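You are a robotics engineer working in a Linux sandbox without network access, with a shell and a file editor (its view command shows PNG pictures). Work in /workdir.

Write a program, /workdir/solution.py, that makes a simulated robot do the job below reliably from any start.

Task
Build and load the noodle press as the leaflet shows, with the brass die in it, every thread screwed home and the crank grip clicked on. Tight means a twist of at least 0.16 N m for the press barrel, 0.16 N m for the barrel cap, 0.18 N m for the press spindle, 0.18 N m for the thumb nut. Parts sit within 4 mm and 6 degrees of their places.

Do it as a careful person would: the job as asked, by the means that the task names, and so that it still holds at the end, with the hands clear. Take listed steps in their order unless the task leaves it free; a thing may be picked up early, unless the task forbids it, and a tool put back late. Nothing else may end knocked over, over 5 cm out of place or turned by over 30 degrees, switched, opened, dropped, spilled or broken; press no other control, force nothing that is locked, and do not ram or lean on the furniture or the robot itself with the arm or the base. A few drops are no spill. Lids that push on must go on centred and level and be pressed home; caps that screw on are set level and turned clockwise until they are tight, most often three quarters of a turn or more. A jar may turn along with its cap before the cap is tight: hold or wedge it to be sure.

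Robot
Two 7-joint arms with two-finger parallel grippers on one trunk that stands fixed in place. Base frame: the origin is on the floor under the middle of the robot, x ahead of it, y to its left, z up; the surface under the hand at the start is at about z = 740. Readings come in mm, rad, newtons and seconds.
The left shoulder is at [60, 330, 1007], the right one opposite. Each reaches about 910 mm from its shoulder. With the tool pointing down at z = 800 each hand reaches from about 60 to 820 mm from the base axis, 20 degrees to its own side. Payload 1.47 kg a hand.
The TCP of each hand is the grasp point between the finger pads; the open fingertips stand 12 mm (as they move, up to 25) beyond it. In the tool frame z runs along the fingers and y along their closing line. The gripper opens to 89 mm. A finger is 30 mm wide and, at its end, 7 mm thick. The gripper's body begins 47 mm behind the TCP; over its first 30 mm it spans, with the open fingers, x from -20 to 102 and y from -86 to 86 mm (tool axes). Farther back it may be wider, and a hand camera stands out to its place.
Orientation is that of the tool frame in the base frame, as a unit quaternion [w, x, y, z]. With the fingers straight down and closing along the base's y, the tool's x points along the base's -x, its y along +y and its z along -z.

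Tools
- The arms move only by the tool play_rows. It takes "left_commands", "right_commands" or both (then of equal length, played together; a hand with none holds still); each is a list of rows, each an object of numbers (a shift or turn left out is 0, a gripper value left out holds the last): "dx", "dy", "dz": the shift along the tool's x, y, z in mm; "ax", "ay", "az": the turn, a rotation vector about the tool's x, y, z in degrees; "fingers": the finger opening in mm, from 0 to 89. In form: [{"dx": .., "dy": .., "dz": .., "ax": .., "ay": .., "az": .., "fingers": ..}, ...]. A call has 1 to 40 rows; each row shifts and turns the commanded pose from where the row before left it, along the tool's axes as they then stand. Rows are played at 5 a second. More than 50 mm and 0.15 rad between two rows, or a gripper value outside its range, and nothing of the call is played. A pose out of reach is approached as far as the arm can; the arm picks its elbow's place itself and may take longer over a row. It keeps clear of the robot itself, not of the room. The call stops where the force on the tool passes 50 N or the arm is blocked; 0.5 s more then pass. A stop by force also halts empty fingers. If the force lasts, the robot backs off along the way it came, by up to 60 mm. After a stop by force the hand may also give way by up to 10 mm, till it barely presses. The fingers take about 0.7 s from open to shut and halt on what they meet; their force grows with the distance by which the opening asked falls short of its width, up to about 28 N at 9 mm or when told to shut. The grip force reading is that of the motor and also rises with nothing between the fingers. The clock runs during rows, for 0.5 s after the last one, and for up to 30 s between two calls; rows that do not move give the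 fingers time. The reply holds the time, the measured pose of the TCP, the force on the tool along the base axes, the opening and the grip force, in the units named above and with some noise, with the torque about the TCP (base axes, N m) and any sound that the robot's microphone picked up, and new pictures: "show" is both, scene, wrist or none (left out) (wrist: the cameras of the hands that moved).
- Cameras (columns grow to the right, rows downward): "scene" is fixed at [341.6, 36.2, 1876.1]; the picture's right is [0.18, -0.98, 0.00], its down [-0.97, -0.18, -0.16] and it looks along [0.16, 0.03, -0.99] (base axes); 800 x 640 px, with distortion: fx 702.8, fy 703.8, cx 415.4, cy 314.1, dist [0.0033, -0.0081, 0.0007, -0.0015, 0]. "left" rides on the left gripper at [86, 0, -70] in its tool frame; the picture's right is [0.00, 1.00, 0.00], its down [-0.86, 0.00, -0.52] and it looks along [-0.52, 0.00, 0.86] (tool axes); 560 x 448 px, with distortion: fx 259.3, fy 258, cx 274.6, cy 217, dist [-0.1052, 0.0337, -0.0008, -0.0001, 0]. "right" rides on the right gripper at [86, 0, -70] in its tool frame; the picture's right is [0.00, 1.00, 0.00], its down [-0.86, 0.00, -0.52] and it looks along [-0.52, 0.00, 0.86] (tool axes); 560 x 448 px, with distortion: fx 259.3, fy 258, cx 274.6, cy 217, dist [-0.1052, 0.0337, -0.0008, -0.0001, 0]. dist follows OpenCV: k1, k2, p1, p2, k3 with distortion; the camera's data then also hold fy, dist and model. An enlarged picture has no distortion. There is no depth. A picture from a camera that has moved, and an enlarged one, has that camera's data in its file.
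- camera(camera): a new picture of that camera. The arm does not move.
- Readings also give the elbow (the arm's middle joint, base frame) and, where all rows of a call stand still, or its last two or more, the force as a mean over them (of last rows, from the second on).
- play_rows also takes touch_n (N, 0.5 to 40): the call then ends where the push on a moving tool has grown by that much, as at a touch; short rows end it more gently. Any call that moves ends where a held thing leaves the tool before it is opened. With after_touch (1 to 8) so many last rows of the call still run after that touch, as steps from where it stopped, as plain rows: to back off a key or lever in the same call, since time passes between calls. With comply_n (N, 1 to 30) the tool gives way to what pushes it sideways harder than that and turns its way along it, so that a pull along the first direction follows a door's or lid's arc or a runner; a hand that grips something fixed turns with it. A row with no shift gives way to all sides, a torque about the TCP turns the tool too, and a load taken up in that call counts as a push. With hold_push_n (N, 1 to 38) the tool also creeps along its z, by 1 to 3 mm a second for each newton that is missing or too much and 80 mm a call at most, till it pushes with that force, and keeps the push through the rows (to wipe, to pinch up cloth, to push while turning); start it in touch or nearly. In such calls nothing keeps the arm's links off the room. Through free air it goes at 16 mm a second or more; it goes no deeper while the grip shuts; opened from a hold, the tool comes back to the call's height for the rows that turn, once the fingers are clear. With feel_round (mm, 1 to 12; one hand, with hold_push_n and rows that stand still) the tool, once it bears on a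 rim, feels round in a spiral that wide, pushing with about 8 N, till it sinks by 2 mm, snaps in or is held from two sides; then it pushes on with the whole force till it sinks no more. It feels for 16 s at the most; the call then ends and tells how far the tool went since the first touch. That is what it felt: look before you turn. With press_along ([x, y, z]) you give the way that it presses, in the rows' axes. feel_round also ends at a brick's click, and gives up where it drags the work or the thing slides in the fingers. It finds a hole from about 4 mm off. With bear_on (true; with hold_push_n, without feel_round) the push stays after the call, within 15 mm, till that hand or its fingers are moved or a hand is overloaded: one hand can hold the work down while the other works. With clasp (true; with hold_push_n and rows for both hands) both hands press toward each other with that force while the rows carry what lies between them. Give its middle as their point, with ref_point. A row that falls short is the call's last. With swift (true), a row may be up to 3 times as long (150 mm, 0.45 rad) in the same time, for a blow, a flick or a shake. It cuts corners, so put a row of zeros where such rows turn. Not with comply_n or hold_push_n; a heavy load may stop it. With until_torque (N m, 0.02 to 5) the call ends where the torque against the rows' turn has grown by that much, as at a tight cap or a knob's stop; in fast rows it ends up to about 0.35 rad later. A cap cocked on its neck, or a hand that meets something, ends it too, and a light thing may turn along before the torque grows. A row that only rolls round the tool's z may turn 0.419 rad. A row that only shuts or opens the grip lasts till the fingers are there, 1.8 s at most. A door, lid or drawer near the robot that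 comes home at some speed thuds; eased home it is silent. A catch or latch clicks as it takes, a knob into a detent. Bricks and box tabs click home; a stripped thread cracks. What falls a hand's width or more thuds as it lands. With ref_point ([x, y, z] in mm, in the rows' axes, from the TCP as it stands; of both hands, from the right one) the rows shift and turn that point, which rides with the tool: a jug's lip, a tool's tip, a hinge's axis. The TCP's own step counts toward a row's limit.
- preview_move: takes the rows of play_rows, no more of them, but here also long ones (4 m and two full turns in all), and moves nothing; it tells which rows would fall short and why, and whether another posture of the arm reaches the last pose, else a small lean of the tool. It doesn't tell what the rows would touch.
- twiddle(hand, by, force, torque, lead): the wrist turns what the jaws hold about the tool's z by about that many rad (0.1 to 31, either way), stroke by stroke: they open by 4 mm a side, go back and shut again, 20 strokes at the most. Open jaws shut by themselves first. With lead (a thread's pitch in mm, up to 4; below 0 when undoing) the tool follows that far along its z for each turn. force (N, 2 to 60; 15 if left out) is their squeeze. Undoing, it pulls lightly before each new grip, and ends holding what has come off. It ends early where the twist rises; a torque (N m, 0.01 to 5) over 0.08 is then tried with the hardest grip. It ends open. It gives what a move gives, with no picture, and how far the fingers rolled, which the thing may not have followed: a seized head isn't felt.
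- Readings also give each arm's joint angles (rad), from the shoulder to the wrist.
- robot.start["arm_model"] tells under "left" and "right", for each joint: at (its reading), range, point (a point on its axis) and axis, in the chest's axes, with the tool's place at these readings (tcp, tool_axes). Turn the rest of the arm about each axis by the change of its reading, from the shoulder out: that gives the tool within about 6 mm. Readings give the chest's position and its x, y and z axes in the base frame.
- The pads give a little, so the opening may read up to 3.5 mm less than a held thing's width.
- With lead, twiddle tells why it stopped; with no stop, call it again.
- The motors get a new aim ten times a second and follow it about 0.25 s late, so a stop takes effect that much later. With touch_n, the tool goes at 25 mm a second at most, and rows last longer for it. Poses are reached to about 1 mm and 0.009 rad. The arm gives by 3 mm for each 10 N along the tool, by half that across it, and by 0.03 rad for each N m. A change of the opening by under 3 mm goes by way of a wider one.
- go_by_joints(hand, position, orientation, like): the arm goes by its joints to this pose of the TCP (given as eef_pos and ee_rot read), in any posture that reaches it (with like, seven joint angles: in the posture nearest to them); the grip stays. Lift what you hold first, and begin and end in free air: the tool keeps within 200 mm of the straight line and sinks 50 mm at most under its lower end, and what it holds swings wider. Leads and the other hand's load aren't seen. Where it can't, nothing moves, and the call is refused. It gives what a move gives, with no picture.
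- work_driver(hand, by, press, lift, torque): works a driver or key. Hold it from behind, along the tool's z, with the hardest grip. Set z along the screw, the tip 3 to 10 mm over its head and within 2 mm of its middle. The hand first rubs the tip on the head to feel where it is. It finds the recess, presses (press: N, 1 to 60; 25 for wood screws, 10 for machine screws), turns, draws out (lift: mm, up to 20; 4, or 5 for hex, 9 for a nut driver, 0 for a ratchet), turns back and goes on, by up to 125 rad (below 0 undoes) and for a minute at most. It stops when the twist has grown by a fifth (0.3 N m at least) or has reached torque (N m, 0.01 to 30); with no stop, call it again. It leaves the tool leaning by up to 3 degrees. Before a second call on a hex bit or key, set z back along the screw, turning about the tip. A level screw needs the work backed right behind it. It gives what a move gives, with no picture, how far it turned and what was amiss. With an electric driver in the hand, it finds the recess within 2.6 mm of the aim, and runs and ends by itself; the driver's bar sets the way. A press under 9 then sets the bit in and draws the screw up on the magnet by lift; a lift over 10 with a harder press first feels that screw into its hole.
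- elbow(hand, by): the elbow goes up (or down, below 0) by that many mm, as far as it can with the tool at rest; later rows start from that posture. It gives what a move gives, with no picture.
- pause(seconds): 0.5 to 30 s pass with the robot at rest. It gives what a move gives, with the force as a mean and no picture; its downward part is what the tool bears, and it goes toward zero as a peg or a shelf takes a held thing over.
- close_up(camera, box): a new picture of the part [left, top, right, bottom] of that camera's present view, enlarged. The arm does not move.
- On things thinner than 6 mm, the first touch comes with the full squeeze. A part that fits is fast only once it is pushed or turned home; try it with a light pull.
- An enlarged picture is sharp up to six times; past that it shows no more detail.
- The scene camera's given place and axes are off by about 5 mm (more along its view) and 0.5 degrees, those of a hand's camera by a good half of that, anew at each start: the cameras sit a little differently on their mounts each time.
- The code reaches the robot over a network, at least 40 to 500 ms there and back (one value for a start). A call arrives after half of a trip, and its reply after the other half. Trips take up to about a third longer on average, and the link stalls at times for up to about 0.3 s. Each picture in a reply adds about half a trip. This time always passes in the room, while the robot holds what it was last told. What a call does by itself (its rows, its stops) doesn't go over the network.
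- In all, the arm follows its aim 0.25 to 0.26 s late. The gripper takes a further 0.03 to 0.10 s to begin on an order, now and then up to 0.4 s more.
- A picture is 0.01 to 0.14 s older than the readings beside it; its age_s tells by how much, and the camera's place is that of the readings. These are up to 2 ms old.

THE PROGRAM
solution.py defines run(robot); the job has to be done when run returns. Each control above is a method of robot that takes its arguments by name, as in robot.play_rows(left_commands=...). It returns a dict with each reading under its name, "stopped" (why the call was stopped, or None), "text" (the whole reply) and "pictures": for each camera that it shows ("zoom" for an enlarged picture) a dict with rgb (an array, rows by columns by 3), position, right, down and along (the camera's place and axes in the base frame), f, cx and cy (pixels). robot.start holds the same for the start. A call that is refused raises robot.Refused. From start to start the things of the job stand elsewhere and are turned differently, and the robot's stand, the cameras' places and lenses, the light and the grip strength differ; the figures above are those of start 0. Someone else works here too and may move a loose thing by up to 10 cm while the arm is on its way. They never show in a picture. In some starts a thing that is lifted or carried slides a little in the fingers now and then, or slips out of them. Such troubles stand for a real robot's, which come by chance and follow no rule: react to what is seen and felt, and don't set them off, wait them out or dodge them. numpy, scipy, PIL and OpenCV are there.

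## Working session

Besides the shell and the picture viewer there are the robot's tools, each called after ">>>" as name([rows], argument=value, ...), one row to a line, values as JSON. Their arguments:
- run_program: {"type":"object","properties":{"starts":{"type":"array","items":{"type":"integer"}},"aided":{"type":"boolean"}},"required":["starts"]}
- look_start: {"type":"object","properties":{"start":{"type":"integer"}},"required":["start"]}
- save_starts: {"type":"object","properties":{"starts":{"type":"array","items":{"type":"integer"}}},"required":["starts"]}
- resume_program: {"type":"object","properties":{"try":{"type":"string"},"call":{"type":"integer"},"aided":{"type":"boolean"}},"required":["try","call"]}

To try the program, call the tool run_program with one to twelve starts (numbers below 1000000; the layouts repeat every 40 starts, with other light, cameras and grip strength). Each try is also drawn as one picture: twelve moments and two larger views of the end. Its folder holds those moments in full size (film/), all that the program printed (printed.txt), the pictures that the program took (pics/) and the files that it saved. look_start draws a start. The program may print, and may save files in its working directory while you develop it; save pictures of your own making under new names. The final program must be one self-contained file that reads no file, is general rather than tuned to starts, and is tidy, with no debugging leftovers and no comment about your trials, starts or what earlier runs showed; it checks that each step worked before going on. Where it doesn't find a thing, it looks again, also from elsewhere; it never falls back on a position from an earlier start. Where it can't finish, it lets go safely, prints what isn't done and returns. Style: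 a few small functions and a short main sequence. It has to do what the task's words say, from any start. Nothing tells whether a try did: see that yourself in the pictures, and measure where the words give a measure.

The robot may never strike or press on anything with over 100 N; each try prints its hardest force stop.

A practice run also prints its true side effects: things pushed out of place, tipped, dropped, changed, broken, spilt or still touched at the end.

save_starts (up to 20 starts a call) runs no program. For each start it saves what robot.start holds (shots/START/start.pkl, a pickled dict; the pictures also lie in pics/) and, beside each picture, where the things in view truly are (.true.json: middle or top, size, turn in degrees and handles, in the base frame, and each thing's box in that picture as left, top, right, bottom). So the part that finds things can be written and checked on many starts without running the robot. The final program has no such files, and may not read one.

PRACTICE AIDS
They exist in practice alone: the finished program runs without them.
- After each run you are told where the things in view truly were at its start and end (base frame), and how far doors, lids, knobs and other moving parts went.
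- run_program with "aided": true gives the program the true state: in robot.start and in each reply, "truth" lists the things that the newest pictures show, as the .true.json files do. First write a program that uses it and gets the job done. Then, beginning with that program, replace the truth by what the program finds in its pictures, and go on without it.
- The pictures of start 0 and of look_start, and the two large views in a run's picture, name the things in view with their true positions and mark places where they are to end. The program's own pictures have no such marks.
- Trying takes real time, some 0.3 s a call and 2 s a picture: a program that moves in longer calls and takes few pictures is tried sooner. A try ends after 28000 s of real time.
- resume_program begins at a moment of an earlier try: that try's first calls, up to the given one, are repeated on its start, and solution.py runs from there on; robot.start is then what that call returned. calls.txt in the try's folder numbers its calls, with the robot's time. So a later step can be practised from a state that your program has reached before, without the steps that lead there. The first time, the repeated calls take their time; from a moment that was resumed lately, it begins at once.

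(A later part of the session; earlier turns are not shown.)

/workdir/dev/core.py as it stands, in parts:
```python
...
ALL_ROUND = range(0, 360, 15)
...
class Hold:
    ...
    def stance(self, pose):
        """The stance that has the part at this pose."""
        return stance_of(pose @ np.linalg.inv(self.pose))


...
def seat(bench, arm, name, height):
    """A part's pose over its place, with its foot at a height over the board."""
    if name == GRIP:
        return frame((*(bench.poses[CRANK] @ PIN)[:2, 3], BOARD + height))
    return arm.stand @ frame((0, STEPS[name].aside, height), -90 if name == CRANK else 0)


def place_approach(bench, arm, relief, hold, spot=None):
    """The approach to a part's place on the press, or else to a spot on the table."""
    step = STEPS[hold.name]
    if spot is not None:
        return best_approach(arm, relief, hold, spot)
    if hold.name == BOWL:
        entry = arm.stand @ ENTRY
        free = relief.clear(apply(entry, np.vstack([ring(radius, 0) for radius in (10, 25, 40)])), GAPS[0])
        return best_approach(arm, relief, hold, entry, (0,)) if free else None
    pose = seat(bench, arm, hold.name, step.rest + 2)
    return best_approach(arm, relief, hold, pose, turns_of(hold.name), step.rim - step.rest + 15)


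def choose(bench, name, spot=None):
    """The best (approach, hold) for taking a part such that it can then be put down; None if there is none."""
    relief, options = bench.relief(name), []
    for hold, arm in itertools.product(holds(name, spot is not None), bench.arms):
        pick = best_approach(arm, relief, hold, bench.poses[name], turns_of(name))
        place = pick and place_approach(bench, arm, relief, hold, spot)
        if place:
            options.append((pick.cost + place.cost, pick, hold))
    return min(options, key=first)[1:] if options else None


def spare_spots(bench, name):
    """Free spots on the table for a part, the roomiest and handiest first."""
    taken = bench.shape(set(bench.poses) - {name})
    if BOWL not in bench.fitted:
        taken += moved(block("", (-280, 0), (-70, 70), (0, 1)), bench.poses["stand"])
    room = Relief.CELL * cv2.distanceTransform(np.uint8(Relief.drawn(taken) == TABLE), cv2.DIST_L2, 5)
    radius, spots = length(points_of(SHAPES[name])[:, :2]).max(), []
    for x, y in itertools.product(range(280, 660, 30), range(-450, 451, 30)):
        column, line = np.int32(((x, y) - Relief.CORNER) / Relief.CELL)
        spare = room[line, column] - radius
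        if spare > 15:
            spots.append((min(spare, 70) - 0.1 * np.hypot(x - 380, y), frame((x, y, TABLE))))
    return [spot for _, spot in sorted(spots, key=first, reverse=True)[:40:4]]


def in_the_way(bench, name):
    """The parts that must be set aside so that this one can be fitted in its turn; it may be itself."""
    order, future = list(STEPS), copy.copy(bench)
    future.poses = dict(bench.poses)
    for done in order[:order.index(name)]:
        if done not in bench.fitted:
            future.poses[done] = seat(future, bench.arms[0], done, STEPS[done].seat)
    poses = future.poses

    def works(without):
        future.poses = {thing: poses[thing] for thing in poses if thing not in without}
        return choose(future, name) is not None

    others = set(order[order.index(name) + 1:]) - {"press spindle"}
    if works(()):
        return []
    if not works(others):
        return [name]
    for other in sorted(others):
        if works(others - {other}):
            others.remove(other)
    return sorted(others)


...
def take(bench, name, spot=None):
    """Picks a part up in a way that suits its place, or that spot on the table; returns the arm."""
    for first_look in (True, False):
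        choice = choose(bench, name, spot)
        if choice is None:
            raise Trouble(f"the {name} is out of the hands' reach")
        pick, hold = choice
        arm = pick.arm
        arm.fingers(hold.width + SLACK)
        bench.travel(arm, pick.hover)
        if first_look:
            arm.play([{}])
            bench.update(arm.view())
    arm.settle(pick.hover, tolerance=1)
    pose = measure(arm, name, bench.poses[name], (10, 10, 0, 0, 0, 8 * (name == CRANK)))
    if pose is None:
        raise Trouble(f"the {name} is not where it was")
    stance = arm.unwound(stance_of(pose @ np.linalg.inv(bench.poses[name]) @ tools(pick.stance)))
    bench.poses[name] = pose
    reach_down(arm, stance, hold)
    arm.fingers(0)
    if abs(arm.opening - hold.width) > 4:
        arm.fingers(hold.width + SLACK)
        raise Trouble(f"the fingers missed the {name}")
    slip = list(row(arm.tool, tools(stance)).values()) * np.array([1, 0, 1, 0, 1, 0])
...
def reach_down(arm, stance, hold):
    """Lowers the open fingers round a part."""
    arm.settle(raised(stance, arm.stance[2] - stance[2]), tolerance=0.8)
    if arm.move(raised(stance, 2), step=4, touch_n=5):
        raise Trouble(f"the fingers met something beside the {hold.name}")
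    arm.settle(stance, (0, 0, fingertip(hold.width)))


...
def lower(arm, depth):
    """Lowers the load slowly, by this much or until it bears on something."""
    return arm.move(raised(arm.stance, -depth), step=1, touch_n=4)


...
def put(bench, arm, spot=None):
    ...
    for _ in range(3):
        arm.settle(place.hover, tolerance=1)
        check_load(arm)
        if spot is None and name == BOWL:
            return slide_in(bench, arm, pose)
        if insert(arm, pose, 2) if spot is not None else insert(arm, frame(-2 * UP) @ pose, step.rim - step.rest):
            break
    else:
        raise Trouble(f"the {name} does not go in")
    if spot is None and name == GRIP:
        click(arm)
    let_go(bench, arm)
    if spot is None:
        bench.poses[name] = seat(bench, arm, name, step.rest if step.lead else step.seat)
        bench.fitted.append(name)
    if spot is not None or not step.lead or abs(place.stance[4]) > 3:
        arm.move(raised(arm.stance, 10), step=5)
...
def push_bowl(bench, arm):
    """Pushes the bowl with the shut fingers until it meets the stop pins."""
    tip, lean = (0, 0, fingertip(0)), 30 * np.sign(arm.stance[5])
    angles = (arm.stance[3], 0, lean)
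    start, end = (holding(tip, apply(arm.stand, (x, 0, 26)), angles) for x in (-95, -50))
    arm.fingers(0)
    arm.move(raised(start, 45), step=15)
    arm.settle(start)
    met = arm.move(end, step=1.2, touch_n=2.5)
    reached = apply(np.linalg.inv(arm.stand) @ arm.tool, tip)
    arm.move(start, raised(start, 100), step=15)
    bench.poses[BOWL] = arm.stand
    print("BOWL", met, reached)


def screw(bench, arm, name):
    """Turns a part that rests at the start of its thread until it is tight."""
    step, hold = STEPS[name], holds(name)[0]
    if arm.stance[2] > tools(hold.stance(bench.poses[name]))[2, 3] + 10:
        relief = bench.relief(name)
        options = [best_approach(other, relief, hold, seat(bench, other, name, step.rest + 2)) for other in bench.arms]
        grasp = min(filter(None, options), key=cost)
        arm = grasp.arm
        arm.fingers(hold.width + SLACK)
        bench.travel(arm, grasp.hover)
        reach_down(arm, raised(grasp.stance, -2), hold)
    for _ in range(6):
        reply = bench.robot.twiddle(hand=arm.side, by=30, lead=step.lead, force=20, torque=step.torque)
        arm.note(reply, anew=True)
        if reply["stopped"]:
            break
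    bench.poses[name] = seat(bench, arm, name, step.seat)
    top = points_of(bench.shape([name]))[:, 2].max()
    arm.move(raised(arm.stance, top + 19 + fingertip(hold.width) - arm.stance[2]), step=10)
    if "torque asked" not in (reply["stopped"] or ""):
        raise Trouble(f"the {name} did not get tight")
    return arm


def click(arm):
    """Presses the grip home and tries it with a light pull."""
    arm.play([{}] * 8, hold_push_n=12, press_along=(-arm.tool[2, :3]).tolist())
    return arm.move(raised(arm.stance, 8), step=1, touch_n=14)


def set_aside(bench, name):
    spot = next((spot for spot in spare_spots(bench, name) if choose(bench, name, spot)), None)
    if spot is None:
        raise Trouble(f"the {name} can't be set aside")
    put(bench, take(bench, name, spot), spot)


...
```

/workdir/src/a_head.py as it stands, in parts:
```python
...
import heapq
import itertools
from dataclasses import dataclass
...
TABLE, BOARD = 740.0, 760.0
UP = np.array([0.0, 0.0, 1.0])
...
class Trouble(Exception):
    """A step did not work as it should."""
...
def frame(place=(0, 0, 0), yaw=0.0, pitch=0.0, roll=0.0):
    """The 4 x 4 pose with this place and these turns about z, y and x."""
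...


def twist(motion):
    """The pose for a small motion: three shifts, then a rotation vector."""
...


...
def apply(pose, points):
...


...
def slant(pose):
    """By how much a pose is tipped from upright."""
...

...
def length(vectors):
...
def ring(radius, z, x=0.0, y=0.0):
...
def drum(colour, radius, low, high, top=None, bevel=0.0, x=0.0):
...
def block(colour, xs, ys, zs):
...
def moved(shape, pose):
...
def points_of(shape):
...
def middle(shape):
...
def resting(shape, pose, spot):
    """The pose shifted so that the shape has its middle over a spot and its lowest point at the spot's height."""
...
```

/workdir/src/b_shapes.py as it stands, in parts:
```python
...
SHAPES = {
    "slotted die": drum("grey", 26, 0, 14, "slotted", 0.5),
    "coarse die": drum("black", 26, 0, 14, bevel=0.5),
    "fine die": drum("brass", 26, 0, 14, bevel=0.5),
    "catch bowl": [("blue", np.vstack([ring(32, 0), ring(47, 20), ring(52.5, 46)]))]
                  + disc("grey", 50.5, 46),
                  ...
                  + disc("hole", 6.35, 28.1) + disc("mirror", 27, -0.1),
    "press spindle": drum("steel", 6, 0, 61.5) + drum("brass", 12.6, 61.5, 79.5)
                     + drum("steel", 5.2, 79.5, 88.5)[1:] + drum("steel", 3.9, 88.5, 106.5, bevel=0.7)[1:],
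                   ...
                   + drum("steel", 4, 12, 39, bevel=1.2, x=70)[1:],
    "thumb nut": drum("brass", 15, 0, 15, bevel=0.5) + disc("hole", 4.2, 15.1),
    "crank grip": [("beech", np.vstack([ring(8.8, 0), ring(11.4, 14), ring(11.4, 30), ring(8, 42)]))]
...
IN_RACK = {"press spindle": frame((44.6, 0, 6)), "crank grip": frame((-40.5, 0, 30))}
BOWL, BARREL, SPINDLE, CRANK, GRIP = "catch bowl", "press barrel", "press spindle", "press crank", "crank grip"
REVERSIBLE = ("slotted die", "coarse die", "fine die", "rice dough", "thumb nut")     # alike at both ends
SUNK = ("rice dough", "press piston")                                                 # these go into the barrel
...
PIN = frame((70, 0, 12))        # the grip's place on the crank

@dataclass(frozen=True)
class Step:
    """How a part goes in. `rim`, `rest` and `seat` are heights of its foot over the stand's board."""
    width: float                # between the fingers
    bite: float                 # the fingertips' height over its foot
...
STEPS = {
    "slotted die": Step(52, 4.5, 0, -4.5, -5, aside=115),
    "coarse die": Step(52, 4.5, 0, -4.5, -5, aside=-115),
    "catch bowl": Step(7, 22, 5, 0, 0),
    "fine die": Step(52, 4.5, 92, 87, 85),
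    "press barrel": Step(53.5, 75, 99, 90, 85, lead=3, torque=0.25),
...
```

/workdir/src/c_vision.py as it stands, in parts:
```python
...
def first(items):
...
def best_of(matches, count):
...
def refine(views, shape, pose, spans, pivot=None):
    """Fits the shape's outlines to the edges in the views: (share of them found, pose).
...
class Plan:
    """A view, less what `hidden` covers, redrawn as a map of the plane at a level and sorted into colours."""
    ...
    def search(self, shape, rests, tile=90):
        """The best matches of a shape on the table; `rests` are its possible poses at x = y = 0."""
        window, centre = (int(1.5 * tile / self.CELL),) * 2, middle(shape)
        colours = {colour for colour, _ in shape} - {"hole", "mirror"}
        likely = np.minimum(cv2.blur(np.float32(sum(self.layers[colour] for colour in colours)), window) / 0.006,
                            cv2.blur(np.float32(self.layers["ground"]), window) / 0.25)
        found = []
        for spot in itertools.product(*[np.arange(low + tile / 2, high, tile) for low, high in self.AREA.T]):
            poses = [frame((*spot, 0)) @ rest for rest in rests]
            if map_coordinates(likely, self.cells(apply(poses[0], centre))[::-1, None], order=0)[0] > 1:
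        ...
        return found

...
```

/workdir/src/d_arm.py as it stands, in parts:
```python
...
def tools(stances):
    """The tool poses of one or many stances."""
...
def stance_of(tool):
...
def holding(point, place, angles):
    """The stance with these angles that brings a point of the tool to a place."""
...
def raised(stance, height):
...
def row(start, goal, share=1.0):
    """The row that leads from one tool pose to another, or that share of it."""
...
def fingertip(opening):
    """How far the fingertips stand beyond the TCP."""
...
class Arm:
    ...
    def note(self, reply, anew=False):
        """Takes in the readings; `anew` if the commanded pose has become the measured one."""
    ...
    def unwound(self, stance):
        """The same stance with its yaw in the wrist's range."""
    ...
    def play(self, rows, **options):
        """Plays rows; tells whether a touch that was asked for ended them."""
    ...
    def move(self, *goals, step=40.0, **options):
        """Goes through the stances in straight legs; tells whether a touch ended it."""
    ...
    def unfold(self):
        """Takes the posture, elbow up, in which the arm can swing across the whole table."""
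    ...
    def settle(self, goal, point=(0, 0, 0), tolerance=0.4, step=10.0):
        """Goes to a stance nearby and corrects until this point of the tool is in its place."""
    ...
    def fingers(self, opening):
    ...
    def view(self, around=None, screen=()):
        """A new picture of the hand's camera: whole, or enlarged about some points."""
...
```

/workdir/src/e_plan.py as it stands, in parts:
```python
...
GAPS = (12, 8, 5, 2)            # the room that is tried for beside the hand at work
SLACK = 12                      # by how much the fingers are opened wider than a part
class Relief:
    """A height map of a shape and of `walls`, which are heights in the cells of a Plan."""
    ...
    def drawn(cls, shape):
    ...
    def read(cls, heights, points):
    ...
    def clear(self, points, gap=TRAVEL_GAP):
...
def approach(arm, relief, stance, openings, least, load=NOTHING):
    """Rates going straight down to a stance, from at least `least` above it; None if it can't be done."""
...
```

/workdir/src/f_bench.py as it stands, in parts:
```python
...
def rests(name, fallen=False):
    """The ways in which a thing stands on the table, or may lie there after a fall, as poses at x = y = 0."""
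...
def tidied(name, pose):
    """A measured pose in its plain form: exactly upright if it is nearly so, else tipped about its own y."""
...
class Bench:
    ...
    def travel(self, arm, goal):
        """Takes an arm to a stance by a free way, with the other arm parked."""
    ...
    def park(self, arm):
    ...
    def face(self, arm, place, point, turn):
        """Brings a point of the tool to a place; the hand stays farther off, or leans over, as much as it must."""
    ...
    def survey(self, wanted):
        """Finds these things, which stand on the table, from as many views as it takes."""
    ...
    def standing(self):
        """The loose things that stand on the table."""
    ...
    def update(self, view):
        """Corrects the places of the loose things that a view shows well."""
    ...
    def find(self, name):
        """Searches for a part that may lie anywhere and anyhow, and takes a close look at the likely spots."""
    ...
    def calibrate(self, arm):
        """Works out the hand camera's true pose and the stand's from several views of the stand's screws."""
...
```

```bash
cd /workdir && kill -- -$(cat /tmp/bash_jobs.1000/0983e536d152/pid) 2>/dev/null; python - <<'E'
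p='src/c_vision.py'; s=open(p).read()
s=s.replace('''        colours = {colour for colour, _ in shape} - {"hole", "mirror"}
        likely = np.minimum(cv2.blur(np.float32(sum(self.layers[colour] for colour in colours)), window) / 0.006,
''','''        main = next(colour for colour, _ in shape if colour != "mirror")
        likely = np.minimum(cv2.blur(np.float32(self.layers[main]), window) / 0.006,
''')
open(p,'w').write(s)
p='src/b_shapes.py'; s=open(p).read()
s=s.replace('''"press spindle": drum("steel", 6, 0, 61.5) + drum("brass", 12.6, 61.5, 79.5)''','''"press spindle": drum("brass", 12.6, 61.5, 79.5) + drum("steel", 6, 0, 61.5)''')
s=s.replace('''

@dataclass(frozen=True)
class Step''','''# Where a part that lies on its side is held: the width there and the place, if that isn't its middle.
WAISTS = {"press piston": (47, (0, 0, 5.5)), "barrel cap": (61.5, (0, 0, 8)), SPINDLE: (26, (0, 0, 70)),
          CRANK: (8, (70, 0, 30))}


@dataclass(frozen=True)
class Step''')
open(p,'w').write(s)
E
cat > src/g_grasp.py <<'E'
# ---------------------------------------------------------------- choosing grasps

ENTRY = frame((-105, 0, 16))    # from here the bowl is carried in under the bridge


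@dataclass
class Hold:
    """A way to hold a part: its pose in the tool's frame, its width between the fingers, and how poor it is."""
    name: str
    pose: np.ndarray
    width: float
    cost: float = 0.0

    def points(self):
        return apply(self.pose, points_of(SHAPES[self.name])[::4])

    def stance(self, pose):
        """The stance that has the part at this pose."""
        return stance_of(pose @ np.linalg.inv(self.pose))


def hold_at(name, width, point, place, angles, poorness=0.0):
    """The hold that has a point of the tool at a place on the upright part."""
    return Hold(name, np.linalg.inv(tools(holding(point, place, angles))), width, poorness)


def pinches(name, place, width, yaws, poorness=0.0):
    """Holds from above on a round piece of a part, with the fingertips down to `place`."""
    for tilt, yaw in itertools.product((0, 15, -15, 30, 45), yaws):
        back = np.clip(0.3 * tilt, -8, 8)
        rise = (15 - abs(back)) * np.sin(np.radians(abs(tilt)))
        yield hold_at(name, width, (-back, 0, fingertip(width)), place + rise * UP, (yaw, tilt, 0), poorness)


def holds(name, makeshift=False):
    """The ways to hold a part for fitting it; with `makeshift` also those that will do for moving it."""
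    step, yaws = STEPS[name], (0, 180) if name == CRANK else (0,)
    if name == BOWL:
        return [hold_at(name, step.width, (0, 0, 1), (-51.5, 0, 46), angles) for angles in ((-90, 0, 13), (90, 0, -13))]
    found = list(pinches(name, step.bite * UP, step.width, yaws))
    if makeshift:
        found += pinches(name, (step.bite + 3.5) * UP, step.width, yaws, poorness=15)
        width, waist = WAISTS.get(name, (step.width, middle(SHAPES[name])))
        if name == CRANK:
            yaws = range(0, 360, 30)
            found += pinches(name, PIN[:3, 3] + 6 * UP, width, yaws, poorness=10)
        for tilt, yaw, depth in itertools.product((*range(-135, -20, 15), *range(60, 170, 15)), yaws, (7, 2)):
            found.append(hold_at(name, width, (0, 0, fingertip(width) - depth), waist, (yaw, tilt, 0), 20 - depth))
    return found


def alike(name, pose):
    """The poses of a part that can't be told from this one."""
    ends = [pose]
    if name in REVERSIBLE and slant(pose) > 45:
        ends.append(pose @ frame(2 * middle(SHAPES[name]), roll=180))
    return [end @ frame(yaw=turn) for end in ends for turn in ((0,) if name == CRANK else ALL_ROUND)]


def landings(hold, spot):
    """The poses in which a held part can be set down at a spot: upright, or as nearly as the hand can turn it."""
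    tilt = np.degrees(np.arctan2(hold.pose[0, 2], -hold.pose[2, 2]))
    for left in {round(tilt - np.clip(tilt, -45, most)) for most in (45, 62)}:
        tipped = twist((0, 0, 0, *(-left * hold.pose[1, :3])))
        yield from (resting(SHAPES[hold.name], frame(yaw=yaw) @ tipped, spot) for yaw in ALL_ROUND)


def best_approach(arm, relief, hold, poses, lift=0.0):
    """The best approach that has a held part at one of these poses.

    It starts at least `lift` above, and with the fingertips well over the part's top."""
    openings, load, options = (hold.width + 4, hold.width + SLACK), hold.points(), []
    tips = list(itertools.product((-15, 15), (-15, 15), [fingertip(hold.width)]))
    for pose in poses:
        tool = pose @ np.linalg.inv(hold.pose)
        least = max(lift, apply(tool, load)[:, 2].max() + 19 - apply(tool, tips)[:, 2].min())
        option = approach(arm, relief, stance_of(tool), openings, least, load) if tool[2, 2] < -0.4 else None
        if option:
            option.cost += slant(pose)
            options.append(option)
    return min(options, key=cost, default=None)


def seat(bench, arm, name, height):
    """A part's pose over its place, with its foot at a height over the board."""
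    if name == GRIP:
        return frame((*(bench.poses[CRANK] @ PIN)[:2, 3], BOARD + height))
    return arm.stand @ frame((0, STEPS[name].aside, height), -90 if name == CRANK else 0)


def place_approach(bench, arm, relief, hold, spot=None):
    """The approach to a part's place on the press, or else to a spot on the table."""
    step = STEPS[hold.name]
    if spot is not None:
        return best_approach(arm, relief, hold, landings(hold, spot))
    if hold.name == BOWL:
        entry = arm.stand @ ENTRY
        free = relief.clear(apply(entry, np.vstack([ring(radius, 0) for radius in (10, 25, 40)])), GAPS[0])
        return best_approach(arm, relief, hold, [entry]) if free else None
    poses = alike(hold.name, seat(bench, arm, hold.name, step.rest + 2))
    return best_approach(arm, relief, hold, poses, step.rim - step.rest + 15)


def choose(bench, name, spot=None):
    """The best (approach, hold) for taking a part such that it can then be put down; None if there is none."""
    relief, pose, options = bench.relief(name), bench.poses[name], []
    if slant(pose) > 1 and spot is None and name != SPINDLE:
        return None
    for hold, arm in itertools.product(holds(name, spot is not None or slant(pose) > 1), bench.arms):
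        pick = best_approach(arm, relief, hold, alike(name, pose))
        place = pick and place_approach(bench, arm, relief, hold, spot)
        if place:
            options.append((hold.cost + pick.cost + place.cost, pick, hold))
    return min(options, key=first)[1:] if options else None


def spare_spots(bench, name):
    """Free spots on the table for a part, the roomiest and handiest first."""
    taken = bench.shape(set(bench.poses) - {name})
    if BOWL not in bench.fitted:
        taken += moved(block("", (-280, 0), (-70, 70), (0, 1)), bench.poses["stand"])
    room = Relief.CELL * cv2.distanceTransform(np.uint8(Relief.drawn(taken) == TABLE), cv2.DIST_L2, 5)
    spots = np.array(list(itertools.product(range(280, 660, 30), range(-450, 451, 30), [TABLE])))
    spare = Relief.read(room, spots) - length((points_of(SHAPES[name]) - middle(SHAPES[name]))[:, :2]).max()
    order = np.argsort(0.1 * np.hypot(spots[:, 0] - 380, spots[:, 1]) - np.minimum(spare, 70))
    return spots[order][spare[order] > 15][:40:4]


def in_the_way(bench, name):
    """The parts that must be set aside so that this one can be fitted in its turn; it may be itself."""
    order, future = list(STEPS), copy.copy(bench)
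    future.poses = dict(bench.poses)
    for done in order[:order.index(name)]:
        if done not in bench.fitted:
            future.poses[done] = seat(future, bench.arms[0], done, STEPS[done].seat)
    poses = future.poses

    def works(without):
        future.poses = {thing: poses[thing] for thing in poses if thing not in without}
        return choose(future, name) is not None

    others = set(order[order.index(name) + 1:]) - {SPINDLE}
    if works(()):
        return []
    if not works(others):
        return [name]
    for other in sorted(others):
        if works(others - {other}):
            others.remove(other)
    return sorted(others)


E
cat > src/h_work.py <<'E'
# ---------------------------------------------------------------- handling parts

def measure(bench, arm, shape, pose, spans, pivot=None):
    """Fits a shape to a close-up of where it is thought to be; None if it isn't seen there."""
    points = apply(pose, points_of(shape))
    above = [piece for piece in bench.shape(["stand"]) if piece[1][:, 2].min() > points[:, 2].max() + 20]
    quality, found = refine([arm.view(points, above)], shape, pose, spans, pivot)
    return found if quality > 0.28 else None


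def reach_down(arm, stance, hold):
    """Lowers the open fingers round a part, in the plane of their pads."""
    closing = tools(stance)[:3, 1]
    way = UP - closing[2] * closing
    way = np.append(way / way[2], (0, 0, 0))
    arm.settle(stance + min(arm.stance[2] - stance[2], 80) * way, tolerance=0.8)
    if arm.move(stance + 2 * way, step=4, touch_n=5):
        raise Trouble(f"the fingers met something beside the {hold.name}")
    arm.settle(stance, (0, 0, fingertip(hold.width)))


def grasp(arm, hold):
    arm.fingers(0)
    if abs(arm.opening - hold.width) > 4:
        arm.fingers(hold.width + SLACK)
        raise Trouble(f"the fingers missed the {hold.name}")


def take(bench, name, spot=None):
    """Picks a part up in a way that suits its place, or that spot on the table; returns the arm."""
    bench.busy, bench.turned = name, 0.0
    for first_look in (True, False):
        choice = choose(bench, name, spot)
        if choice is None:
            raise Trouble(f"the {name} is out of the hands' reach")
        pick, hold = choice
        arm = pick.arm
        arm.fingers(hold.width + SLACK)
        bench.travel(arm, pick.hover)
        if first_look:
            arm.play([{}])
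            bench.update(arm.view())
    arm.settle(pick.hover, tolerance=1)
    known = bench.poses[name]
    pose = measure(bench, arm, SHAPES[name], known, (10, 10, 0, 0, 0, 8 * (name == CRANK or slant(known) > 30)))
    if pose is None:
        raise Trouble(f"the {name} is not where it was")
    stance = arm.unwound(stance_of(pose @ np.linalg.inv(known) @ tools(pick.stance)))
    reach_down(arm, stance, hold)
    grasp(arm, hold)
    miss = list(row(arm.tool, tools(stance)).values()) * np.array([1, 0, 1, 0, 1, 0])
    arm.load = Hold(name, twist(miss) @ hold.pose, hold.width)
    del bench.poses[name]
    bench.racked.discard(name)
    arm.move(raised(stance, 10), step=4)
    arm.move(raised(stance, pick.hover[2] - stance[2]), step=20)
    return arm


def check_load(bench, arm):
    """Looks whether the part has slid or swung in the fingers, and if so takes that into account."""
    hold, swing = arm.load, 14 * (arm.load.name in (SPINDLE, CRANK))
    known, pivot = arm.tool @ hold.pose, frame(apply(arm.tool, (0, 0, 15)), arm.stance[3])
    pose = measure(bench, arm, SHAPES[hold.name], known, (0, 0, 9, 0, swing, 0), pivot)
    if pose is not None:
        change = row(pivot, pose @ np.linalg.inv(known) @ pivot)
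        if abs(change["dz"]) > 2.5 or abs(change["ay"]) > 4:
            hold.pose = np.linalg.inv(arm.tool) @ pose


def lower(arm, depth):
    """Lowers the load slowly, by this much or until it bears on something."""
    return arm.move(raised(arm.stance, -depth), step=1, touch_n=4)


def insert(arm, pose, rim):
    """Lowers the load to a pose in a place whose mouth is `rim` above that; tells whether it got there."""
    foot = arm.load.pose[:3, 3]
    arm.settle(raised(arm.unwound(arm.load.stance(pose)), rim + 3), foot)
    lower(arm, rim + 4.5)
    if apply(arm.tool, foot)[2] - pose[2, 3] > 2.5:
        arm.play([{}] * 3, hold_push_n=8, feel_round=4, press_along=(-arm.tool[2, :3]).tolist())
        lower(arm, max(apply(arm.tool, foot)[2] - pose[2, 3] + 1.5, 0))
    return apply(arm.tool, foot)[2] - pose[2, 3] < 2.5


def let_go(bench, arm):
    hold, arm.load = arm.load, None
    bench.poses[hold.name] = tidied(hold.name, arm.tool @ hold.pose)
    arm.fingers(hold.width + SLACK - 2)


def withdraw(bench, arm, name):
    """Lifts the open fingers clear of a part."""
    arm.move(raised(arm.stance, 10), step=5)
    arm.rise(points_of(bench.shape([name]))[:, 2].max() + 20 + fingertip(arm.opening))


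def carry(bench, arm, spot=None):
    """Carries the load over its place, or over a spot on the table; returns the approach."""
    place = place_approach(bench, arm, bench.relief(), arm.load, spot)
    if place is None:
        raise Trouble(f"the {arm.load.name} can't be put down as it is held")
    bench.travel(arm, place.hover)
    arm.settle(place.hover, tolerance=1)
    return place


def set_down(bench, arm, spot):
    """Sets the load down on the table; one that doesn't stand at once is looked at again."""
    name, place = arm.load.name, carry(bench, arm, spot)
    arm.move(raised(place.stance, 12), step=10)
    lower(arm, 18)
    let_go(bench, arm)
    withdraw(bench, arm, name)
    bench.poses[name] = resting(SHAPES[name], bench.poses[name], spot)
    if slant(bench.poses[name]) > 1 or abs(place.stance[4]) > 40:
        look_for(bench, name)


def set_aside(bench, name):
    spot = next((spot for spot in spare_spots(bench, name) if choose(bench, name, spot)), None)
    if spot is None:
        bench.busy = name
        raise Trouble(f"the {name} can't be set aside")
    set_down(bench, take(bench, name, spot), spot)


def make_room(bench, name):
    """Sets aside what hinders the fitting of a part; a part that has fallen over is stood up."""
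    for _ in range(3):
        hindrances = [] if name in bench.fitted else in_the_way(bench, name)
        if not hindrances:
            return
        for other in hindrances:
            set_aside(bench, other)


def put(bench, arm):
    """Brings the load into its place and lets it go there."""
    name, step = arm.load.name, STEPS[arm.load.name]
    place = carry(bench, arm)
    pose = tools(raised(place.stance, -2)) @ arm.load.pose
    if name == GRIP:
        find_crank(bench, arm, 8, SHAPES[CRANK][-5:])
        pose[:2, 3] = seat(bench, arm, name, 0)[:2, 3]
    for _ in range(3):
        check_load(bench, arm)
        if slide_in(arm, pose) if name == BOWL else insert(arm, pose, step.rim - step.rest):
            break
        arm.settle(place.hover, tolerance=1)
    else:
        raise Trouble(f"the {name} does not go in")
    let_go(bench, arm)
    bench.fitted.append(name)
    if name == BOWL:
        arm.move(arm.unwound(stance_of(arm.tool @ frame((0, 0, -45)))), step=5)
    elif abs(place.stance[4]) > 3 or not (step.lead or name == GRIP):
        withdraw(bench, arm, name)


def slide_in(arm, entry):
    """Sets the bowl down under the bridge, as far in as the hand goes; tells whether it got there."""
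    foot = arm.load.pose[:3, 3]
    outside = arm.unwound(arm.load.stance(frame(2 * UP) @ entry))
    inside = outside + (*80 * arm.stand[:3, 0], 0, 0, 0)
    arm.settle(outside, foot)
    if arm.move(inside, step=4, touch_n=4):
        arm.move(outside, step=10)
        return False
    arm.settle(raised(inside, -8), foot)
    lower(arm, 14)
    return True


# ---------------------------------------------------------------- making parts fast

def push_bowl(bench):
    """Pushes the bowl with the shut fingers until it meets the stop pins."""
    arm = min(bench.arms, key=lambda arm: length(arm.tool[:3, 3] - arm.stand[:3, 3]))
    tip = (0, 0, fingertip(0))
    side = min((-1, 1), key=lambda side: abs(90 * side - (arm.stance[3] if arm.stance[5] else -arm.sign)))
    start, end = (holding(tip, apply(arm.stand, (x, 0, 26)), (90 * side, 0, -30 * side)) for x in (-108, -50))
    arm.fingers(0)
    bench.travel(arm, raised(start, 100))
    arm.settle(start)
    met = arm.move(end, step=1.2, touch_n=2.5)
    reached = apply(np.linalg.inv(arm.stand) @ arm.tool, tip)[0]
    arm.move(start, raised(start, 100), step=15)
    if not met or reached < -62:
        raise Trouble("the bowl did not come up against the pins")


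def grasp_fitted(bench, name):
    """Shuts an upright hand on a part that sits on the press; returns the arm."""
    hold, pose = holds(name)[0], bench.poses[name]
    arm = next((arm for arm in bench.arms if length((arm.tool @ hold.pose - pose)[:3, 2:].T).sum() < 8), None)
    if arm is None:
        relief, height = bench.relief(name), pose[2, 3] - BOARD
        options = [best_approach(arm, relief, hold, alike(name, seat(bench, arm, name, height))) for arm in bench.arms]
        if not any(options):
            raise Trouble(f"the {name} is out of the hands' reach")
        way = min(filter(None, options), key=cost)
        arm = way.arm
        arm.fingers(hold.width + SLACK)
        bench.travel(arm, way.hover)
        reach_down(arm, way.stance, hold)
    grasp(arm, hold)
    return arm


def turn(bench, arm, step, angle):
    """Turns the part in the fingers by up to this many rad; tells whether it is tight."""
    while abs(angle) > 0.5:
        reply = bench.robot.twiddle(hand=arm.side, by=float(np.clip(angle, -30, 30)), force=20, torque=step.torque,
                                    lead=float(np.copysign(step.lead, angle)))
        arm.note(reply, anew=True)
        rolled = np.copysign(float(re.search(r"fingers rolled: (\S+)", reply["text"])[1]), angle)
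        bench.turned, angle = bench.turned + rolled, angle - rolled
        if reply["stopped"] or abs(rolled) < 0.5:
            return "torque asked" in (reply["stopped"] or "")
    return False


def screw(bench, name):
    """Turns a part until it is tight; one that binds early is undone again."""
    step, arm = STEPS[name], grasp_fitted(bench, name)
    needed = 2 * np.pi * (step.rest - step.seat) / step.lead
    tight = turn(bench, arm, step, 1.5 * needed + 6)
    if tight and bench.turned < 0.5 * needed:
        turn(bench, arm, step, -bench.turned - 1)
        tight = False
    arm.fingers(step.width + SLACK)
    withdraw(bench, arm, name)
    if not tight:
        raise Trouble(f"the {name} did not get tight")


def click(bench):
    """Presses the grip home and tries it with a light pull."""
    arm = grasp_fitted(bench, GRIP)
    arm.play([{}] * 8, hold_push_n=12)
    home = arm.stance
    fast = arm.move(raised(home, 8), step=1, touch_n=14)
    arm.move(home, step=2)
    arm.fingers(STEPS[GRIP].width + SLACK)
    withdraw(bench, arm, GRIP)
    if not fast:
        raise Trouble("the grip did not click on")


def find_crank(bench, arm, span, shape=SHAPES[CRANK]):
    """Measures which way the fitted crank points."""
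    found = measure(bench, arm, shape, bench.poses[CRANK], (1, 1, 0, 0, 0, span))
    if found is not None:
        bench.poses[CRANK] = found


def is_home(bench, name):
    """Looks straight down on a part's place and tells whether the part sits there."""
    shape = SHAPES[name][-1:] if name in SUNK else SHAPES[name]
    arm = min(bench.arms, key=lambda arm: length(arm.tool[:3, 3] - arm.stand[:3, 3]))
    pose = seat(bench, arm, name, STEPS[name].seat)
    bench.face(arm, apply(pose, 2 * middle(SHAPES[name])[2] * UP), (86, 0, 100), 0)
    found = measure(bench, arm, shape, pose, (5, 5, 0, 0, 0, 6 * (name == CRANK)))
    bench.poses[name] = pose
    if name == "thumb nut":
        find_crank(bench, arm, 30)
    return found is not None and length((found - pose)[:2, 3]) < 3.5


def fit(bench, name):
    """Brings a part into its place, makes it fast and checks it."""
    make_room(bench, name)
    if name not in bench.fitted:
        put(bench, take(bench, name))
    bench.busy = name
    if name == BOWL:
        push_bowl(bench)
    elif name == GRIP:
        click(bench)
    elif STEPS[name].lead:
        screw(bench, name)
    if not is_home(bench, name):
        raise Trouble(f"the {name} does not sit right")


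# ---------------------------------------------------------------- when things go wrong

def look_for(bench, name):
    """Finds a part anew; if it is due and lies in its place, it counts as put there."""
    step, arm = STEPS[name], bench.arms[0]
    bench.fitted = [other for other in bench.fitted if other != name]
    bench.racked.discard(name)
    due = list(STEPS).index(name) == len(bench.fitted)
    if due and name in SUNK and is_home(bench, name):
        return bench.fitted.append(name)
    bench.poses.pop(name, None)
    bench.poses[name] = pose = bench.find(name)
    if due and name != CRANK and slant(pose) < 5:
        x, y, z = pose[:3, 3] - seat(bench, arm, name, step.seat)[:3, 3]
        near = -40 < x < 5 and abs(y) < 8 if name == BOWL else np.hypot(x, y) < 2.5
        if near and -2.5 < z < step.rest - step.seat + 2.5:
            bench.fitted.append(name)


def free_hands(bench):
    """Sets down what the hands hold."""
    for arm in bench.arms:
        if arm.load:
            relief, spots = bench.relief(), spare_spots(bench, arm.load.name)
            spot = next((spot for spot in spots if place_approach(bench, arm, relief, arm.load, spot)), None)
            if spot is None:
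                raise Trouble(f"there is no room for the {arm.load.name}")
            set_down(bench, arm, spot)


def recover(bench):
    """Frees the hands and finds out where things are now."""
    free_hands(bench)
    if bench.busy not in bench.fitted:
        bench.poses.pop(bench.busy, None)
        bench.racked.discard(bench.busy)
    bench.survey(bench.standing())
    if bench.busy:
        look_for(bench, bench.busy)


def persist(bench, action, name, tries=6):
    """Does something with a part; after a mishap it looks again and has another go."""
    for left in reversed(range(tries)):
        try:
            if left < tries - 1:
                recover(bench)
            action(bench, name)
            bench.busy = None
            return
        except Trouble as trouble:
            if not left:
                raise
            print(f"Trying again, because {trouble}.")


def job(bench):
    for arm in bench.arms:
        arm.unfold()
        arm.move(arm.parking)
    bench.survey([name for name in SHAPES if name not in IN_RACK])
    for arm in bench.arms:
        bench.calibrate(arm)
    order = list(STEPS)
    for name in order:
        if name == BARREL:      # once the press is tall, what stands behind it is hard to reach
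            for later in order[order.index(name) + 1:]:
                persist(bench, make_room, later)
        persist(bench, fit, name)
    for arm in bench.arms:
        bench.park(arm)


E
sed -i 's/^import itertools$/import itertools\nimport re/' src/a_head.py
bash dev/build.sh; cd dev; export OMP_NUM_THREADS=1; python - <<'E'
from logs import *
import cProfile,pstats,time
V,_=load('022_start10'); l=next(l for l in V if 'overviews' in l['by'])
t=time.time(); plan=Plan(l['v']); print(time.time()-t)
for n in ('stand','rack',CRANK,BARREL,'rice dough'):
    t=time.time(); f=plan.search(SHAPES[n],rests(n)); print(n,round(time.time()-t,2),[(round(a,2),P[:3,3]) for a,P in best_of(f,2)])
pr=cProfile.Profile(); pr.enable(); plan.search(SHAPES[CRANK],rests(CRANK)); pr.disable(); pstats.Stats(pr).sort_stats('tottime').print_stats(8)
# landing sign check
for h in holds('rice dough',True)[10::6]:
    T=np.degrees(np.arctan2(h.pose[0,2],-h.pose[2,2])); print(round(T),[(round(slant(p)),h.stance(p)[4:].round()) for p in list(landings(h,(400,0,740)))[::24]])
E
```

```text
0.4050452709197998
stand 3.55 [(0.7, array([510.79, -48.01, 760.  ])), (0.69, array([510.37, -48.01, 760.  ]))]
rack 8.18 [(0.68, array([ 640.89, -192.03,  740.  ])), (0.67, array([ 641.36, -192.03,  740.  ]))]
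press crank 1.65 [(0.62, array([ 755.84, -340.92,  740.  ])), (0.51, array([ 748.73, -273.14,  740.  ]))]
press barrel 1.16 [(0.66, array([564.83, 394.66, 740.  ])), (0.65, array([564.83, 395.43, 740.  ]))]
rice dough 0.68 [(0.78, array([390.33, -59.02, 740.  ])), (0.77, array([390.33, -59.51, 740.  ]))]
         142071 function calls (142047 primitive calls) in 1.734 seconds

   Ordered by: internal time
   List reduced from 139 to 8 due to restriction <8>

   ncalls  tottime  percall  cumtime  percall filename:lineno(function)
      600    0.609    0.001    0.609    0.001 {matchTemplate}
     3816    0.185    0.000    0.254    0.000 /workdir/dev/core.py:26(frame)
      600    0.132    0.000    0.132    0.000 {warpAffine}
     1470    0.076    0.000    0.076    0.000 /workdir/dev/core.py:357(cells)
     4634    0.070    0.000    0.070    0.000 {method 'reduce' of 'numpy.ufunc' objects}
      600    0.054    0.000    0.879    0.001 /workdir/dev/core.py:378(share)
      120    0.048    0.000    1.322    0.011 /workdir/dev/core.py:364(scores)
        1    0.039    0.039    1.722    1.722 /workdir/dev/core.py:394(search)


-135 [(90, array([-45.,   0.]))]
-90 [(45, array([-45.,   0.]))]
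-45 [(0, array([-45.,   0.]))]
75 [(13, array([62.,  0.])), (30, array([45.,  0.]))]
120 [(58, array([62.,  0.])), (75, array([45.,  0.]))]
165 [(120, array([45.,  0.])), (103, array([62.,  0.]))]
```

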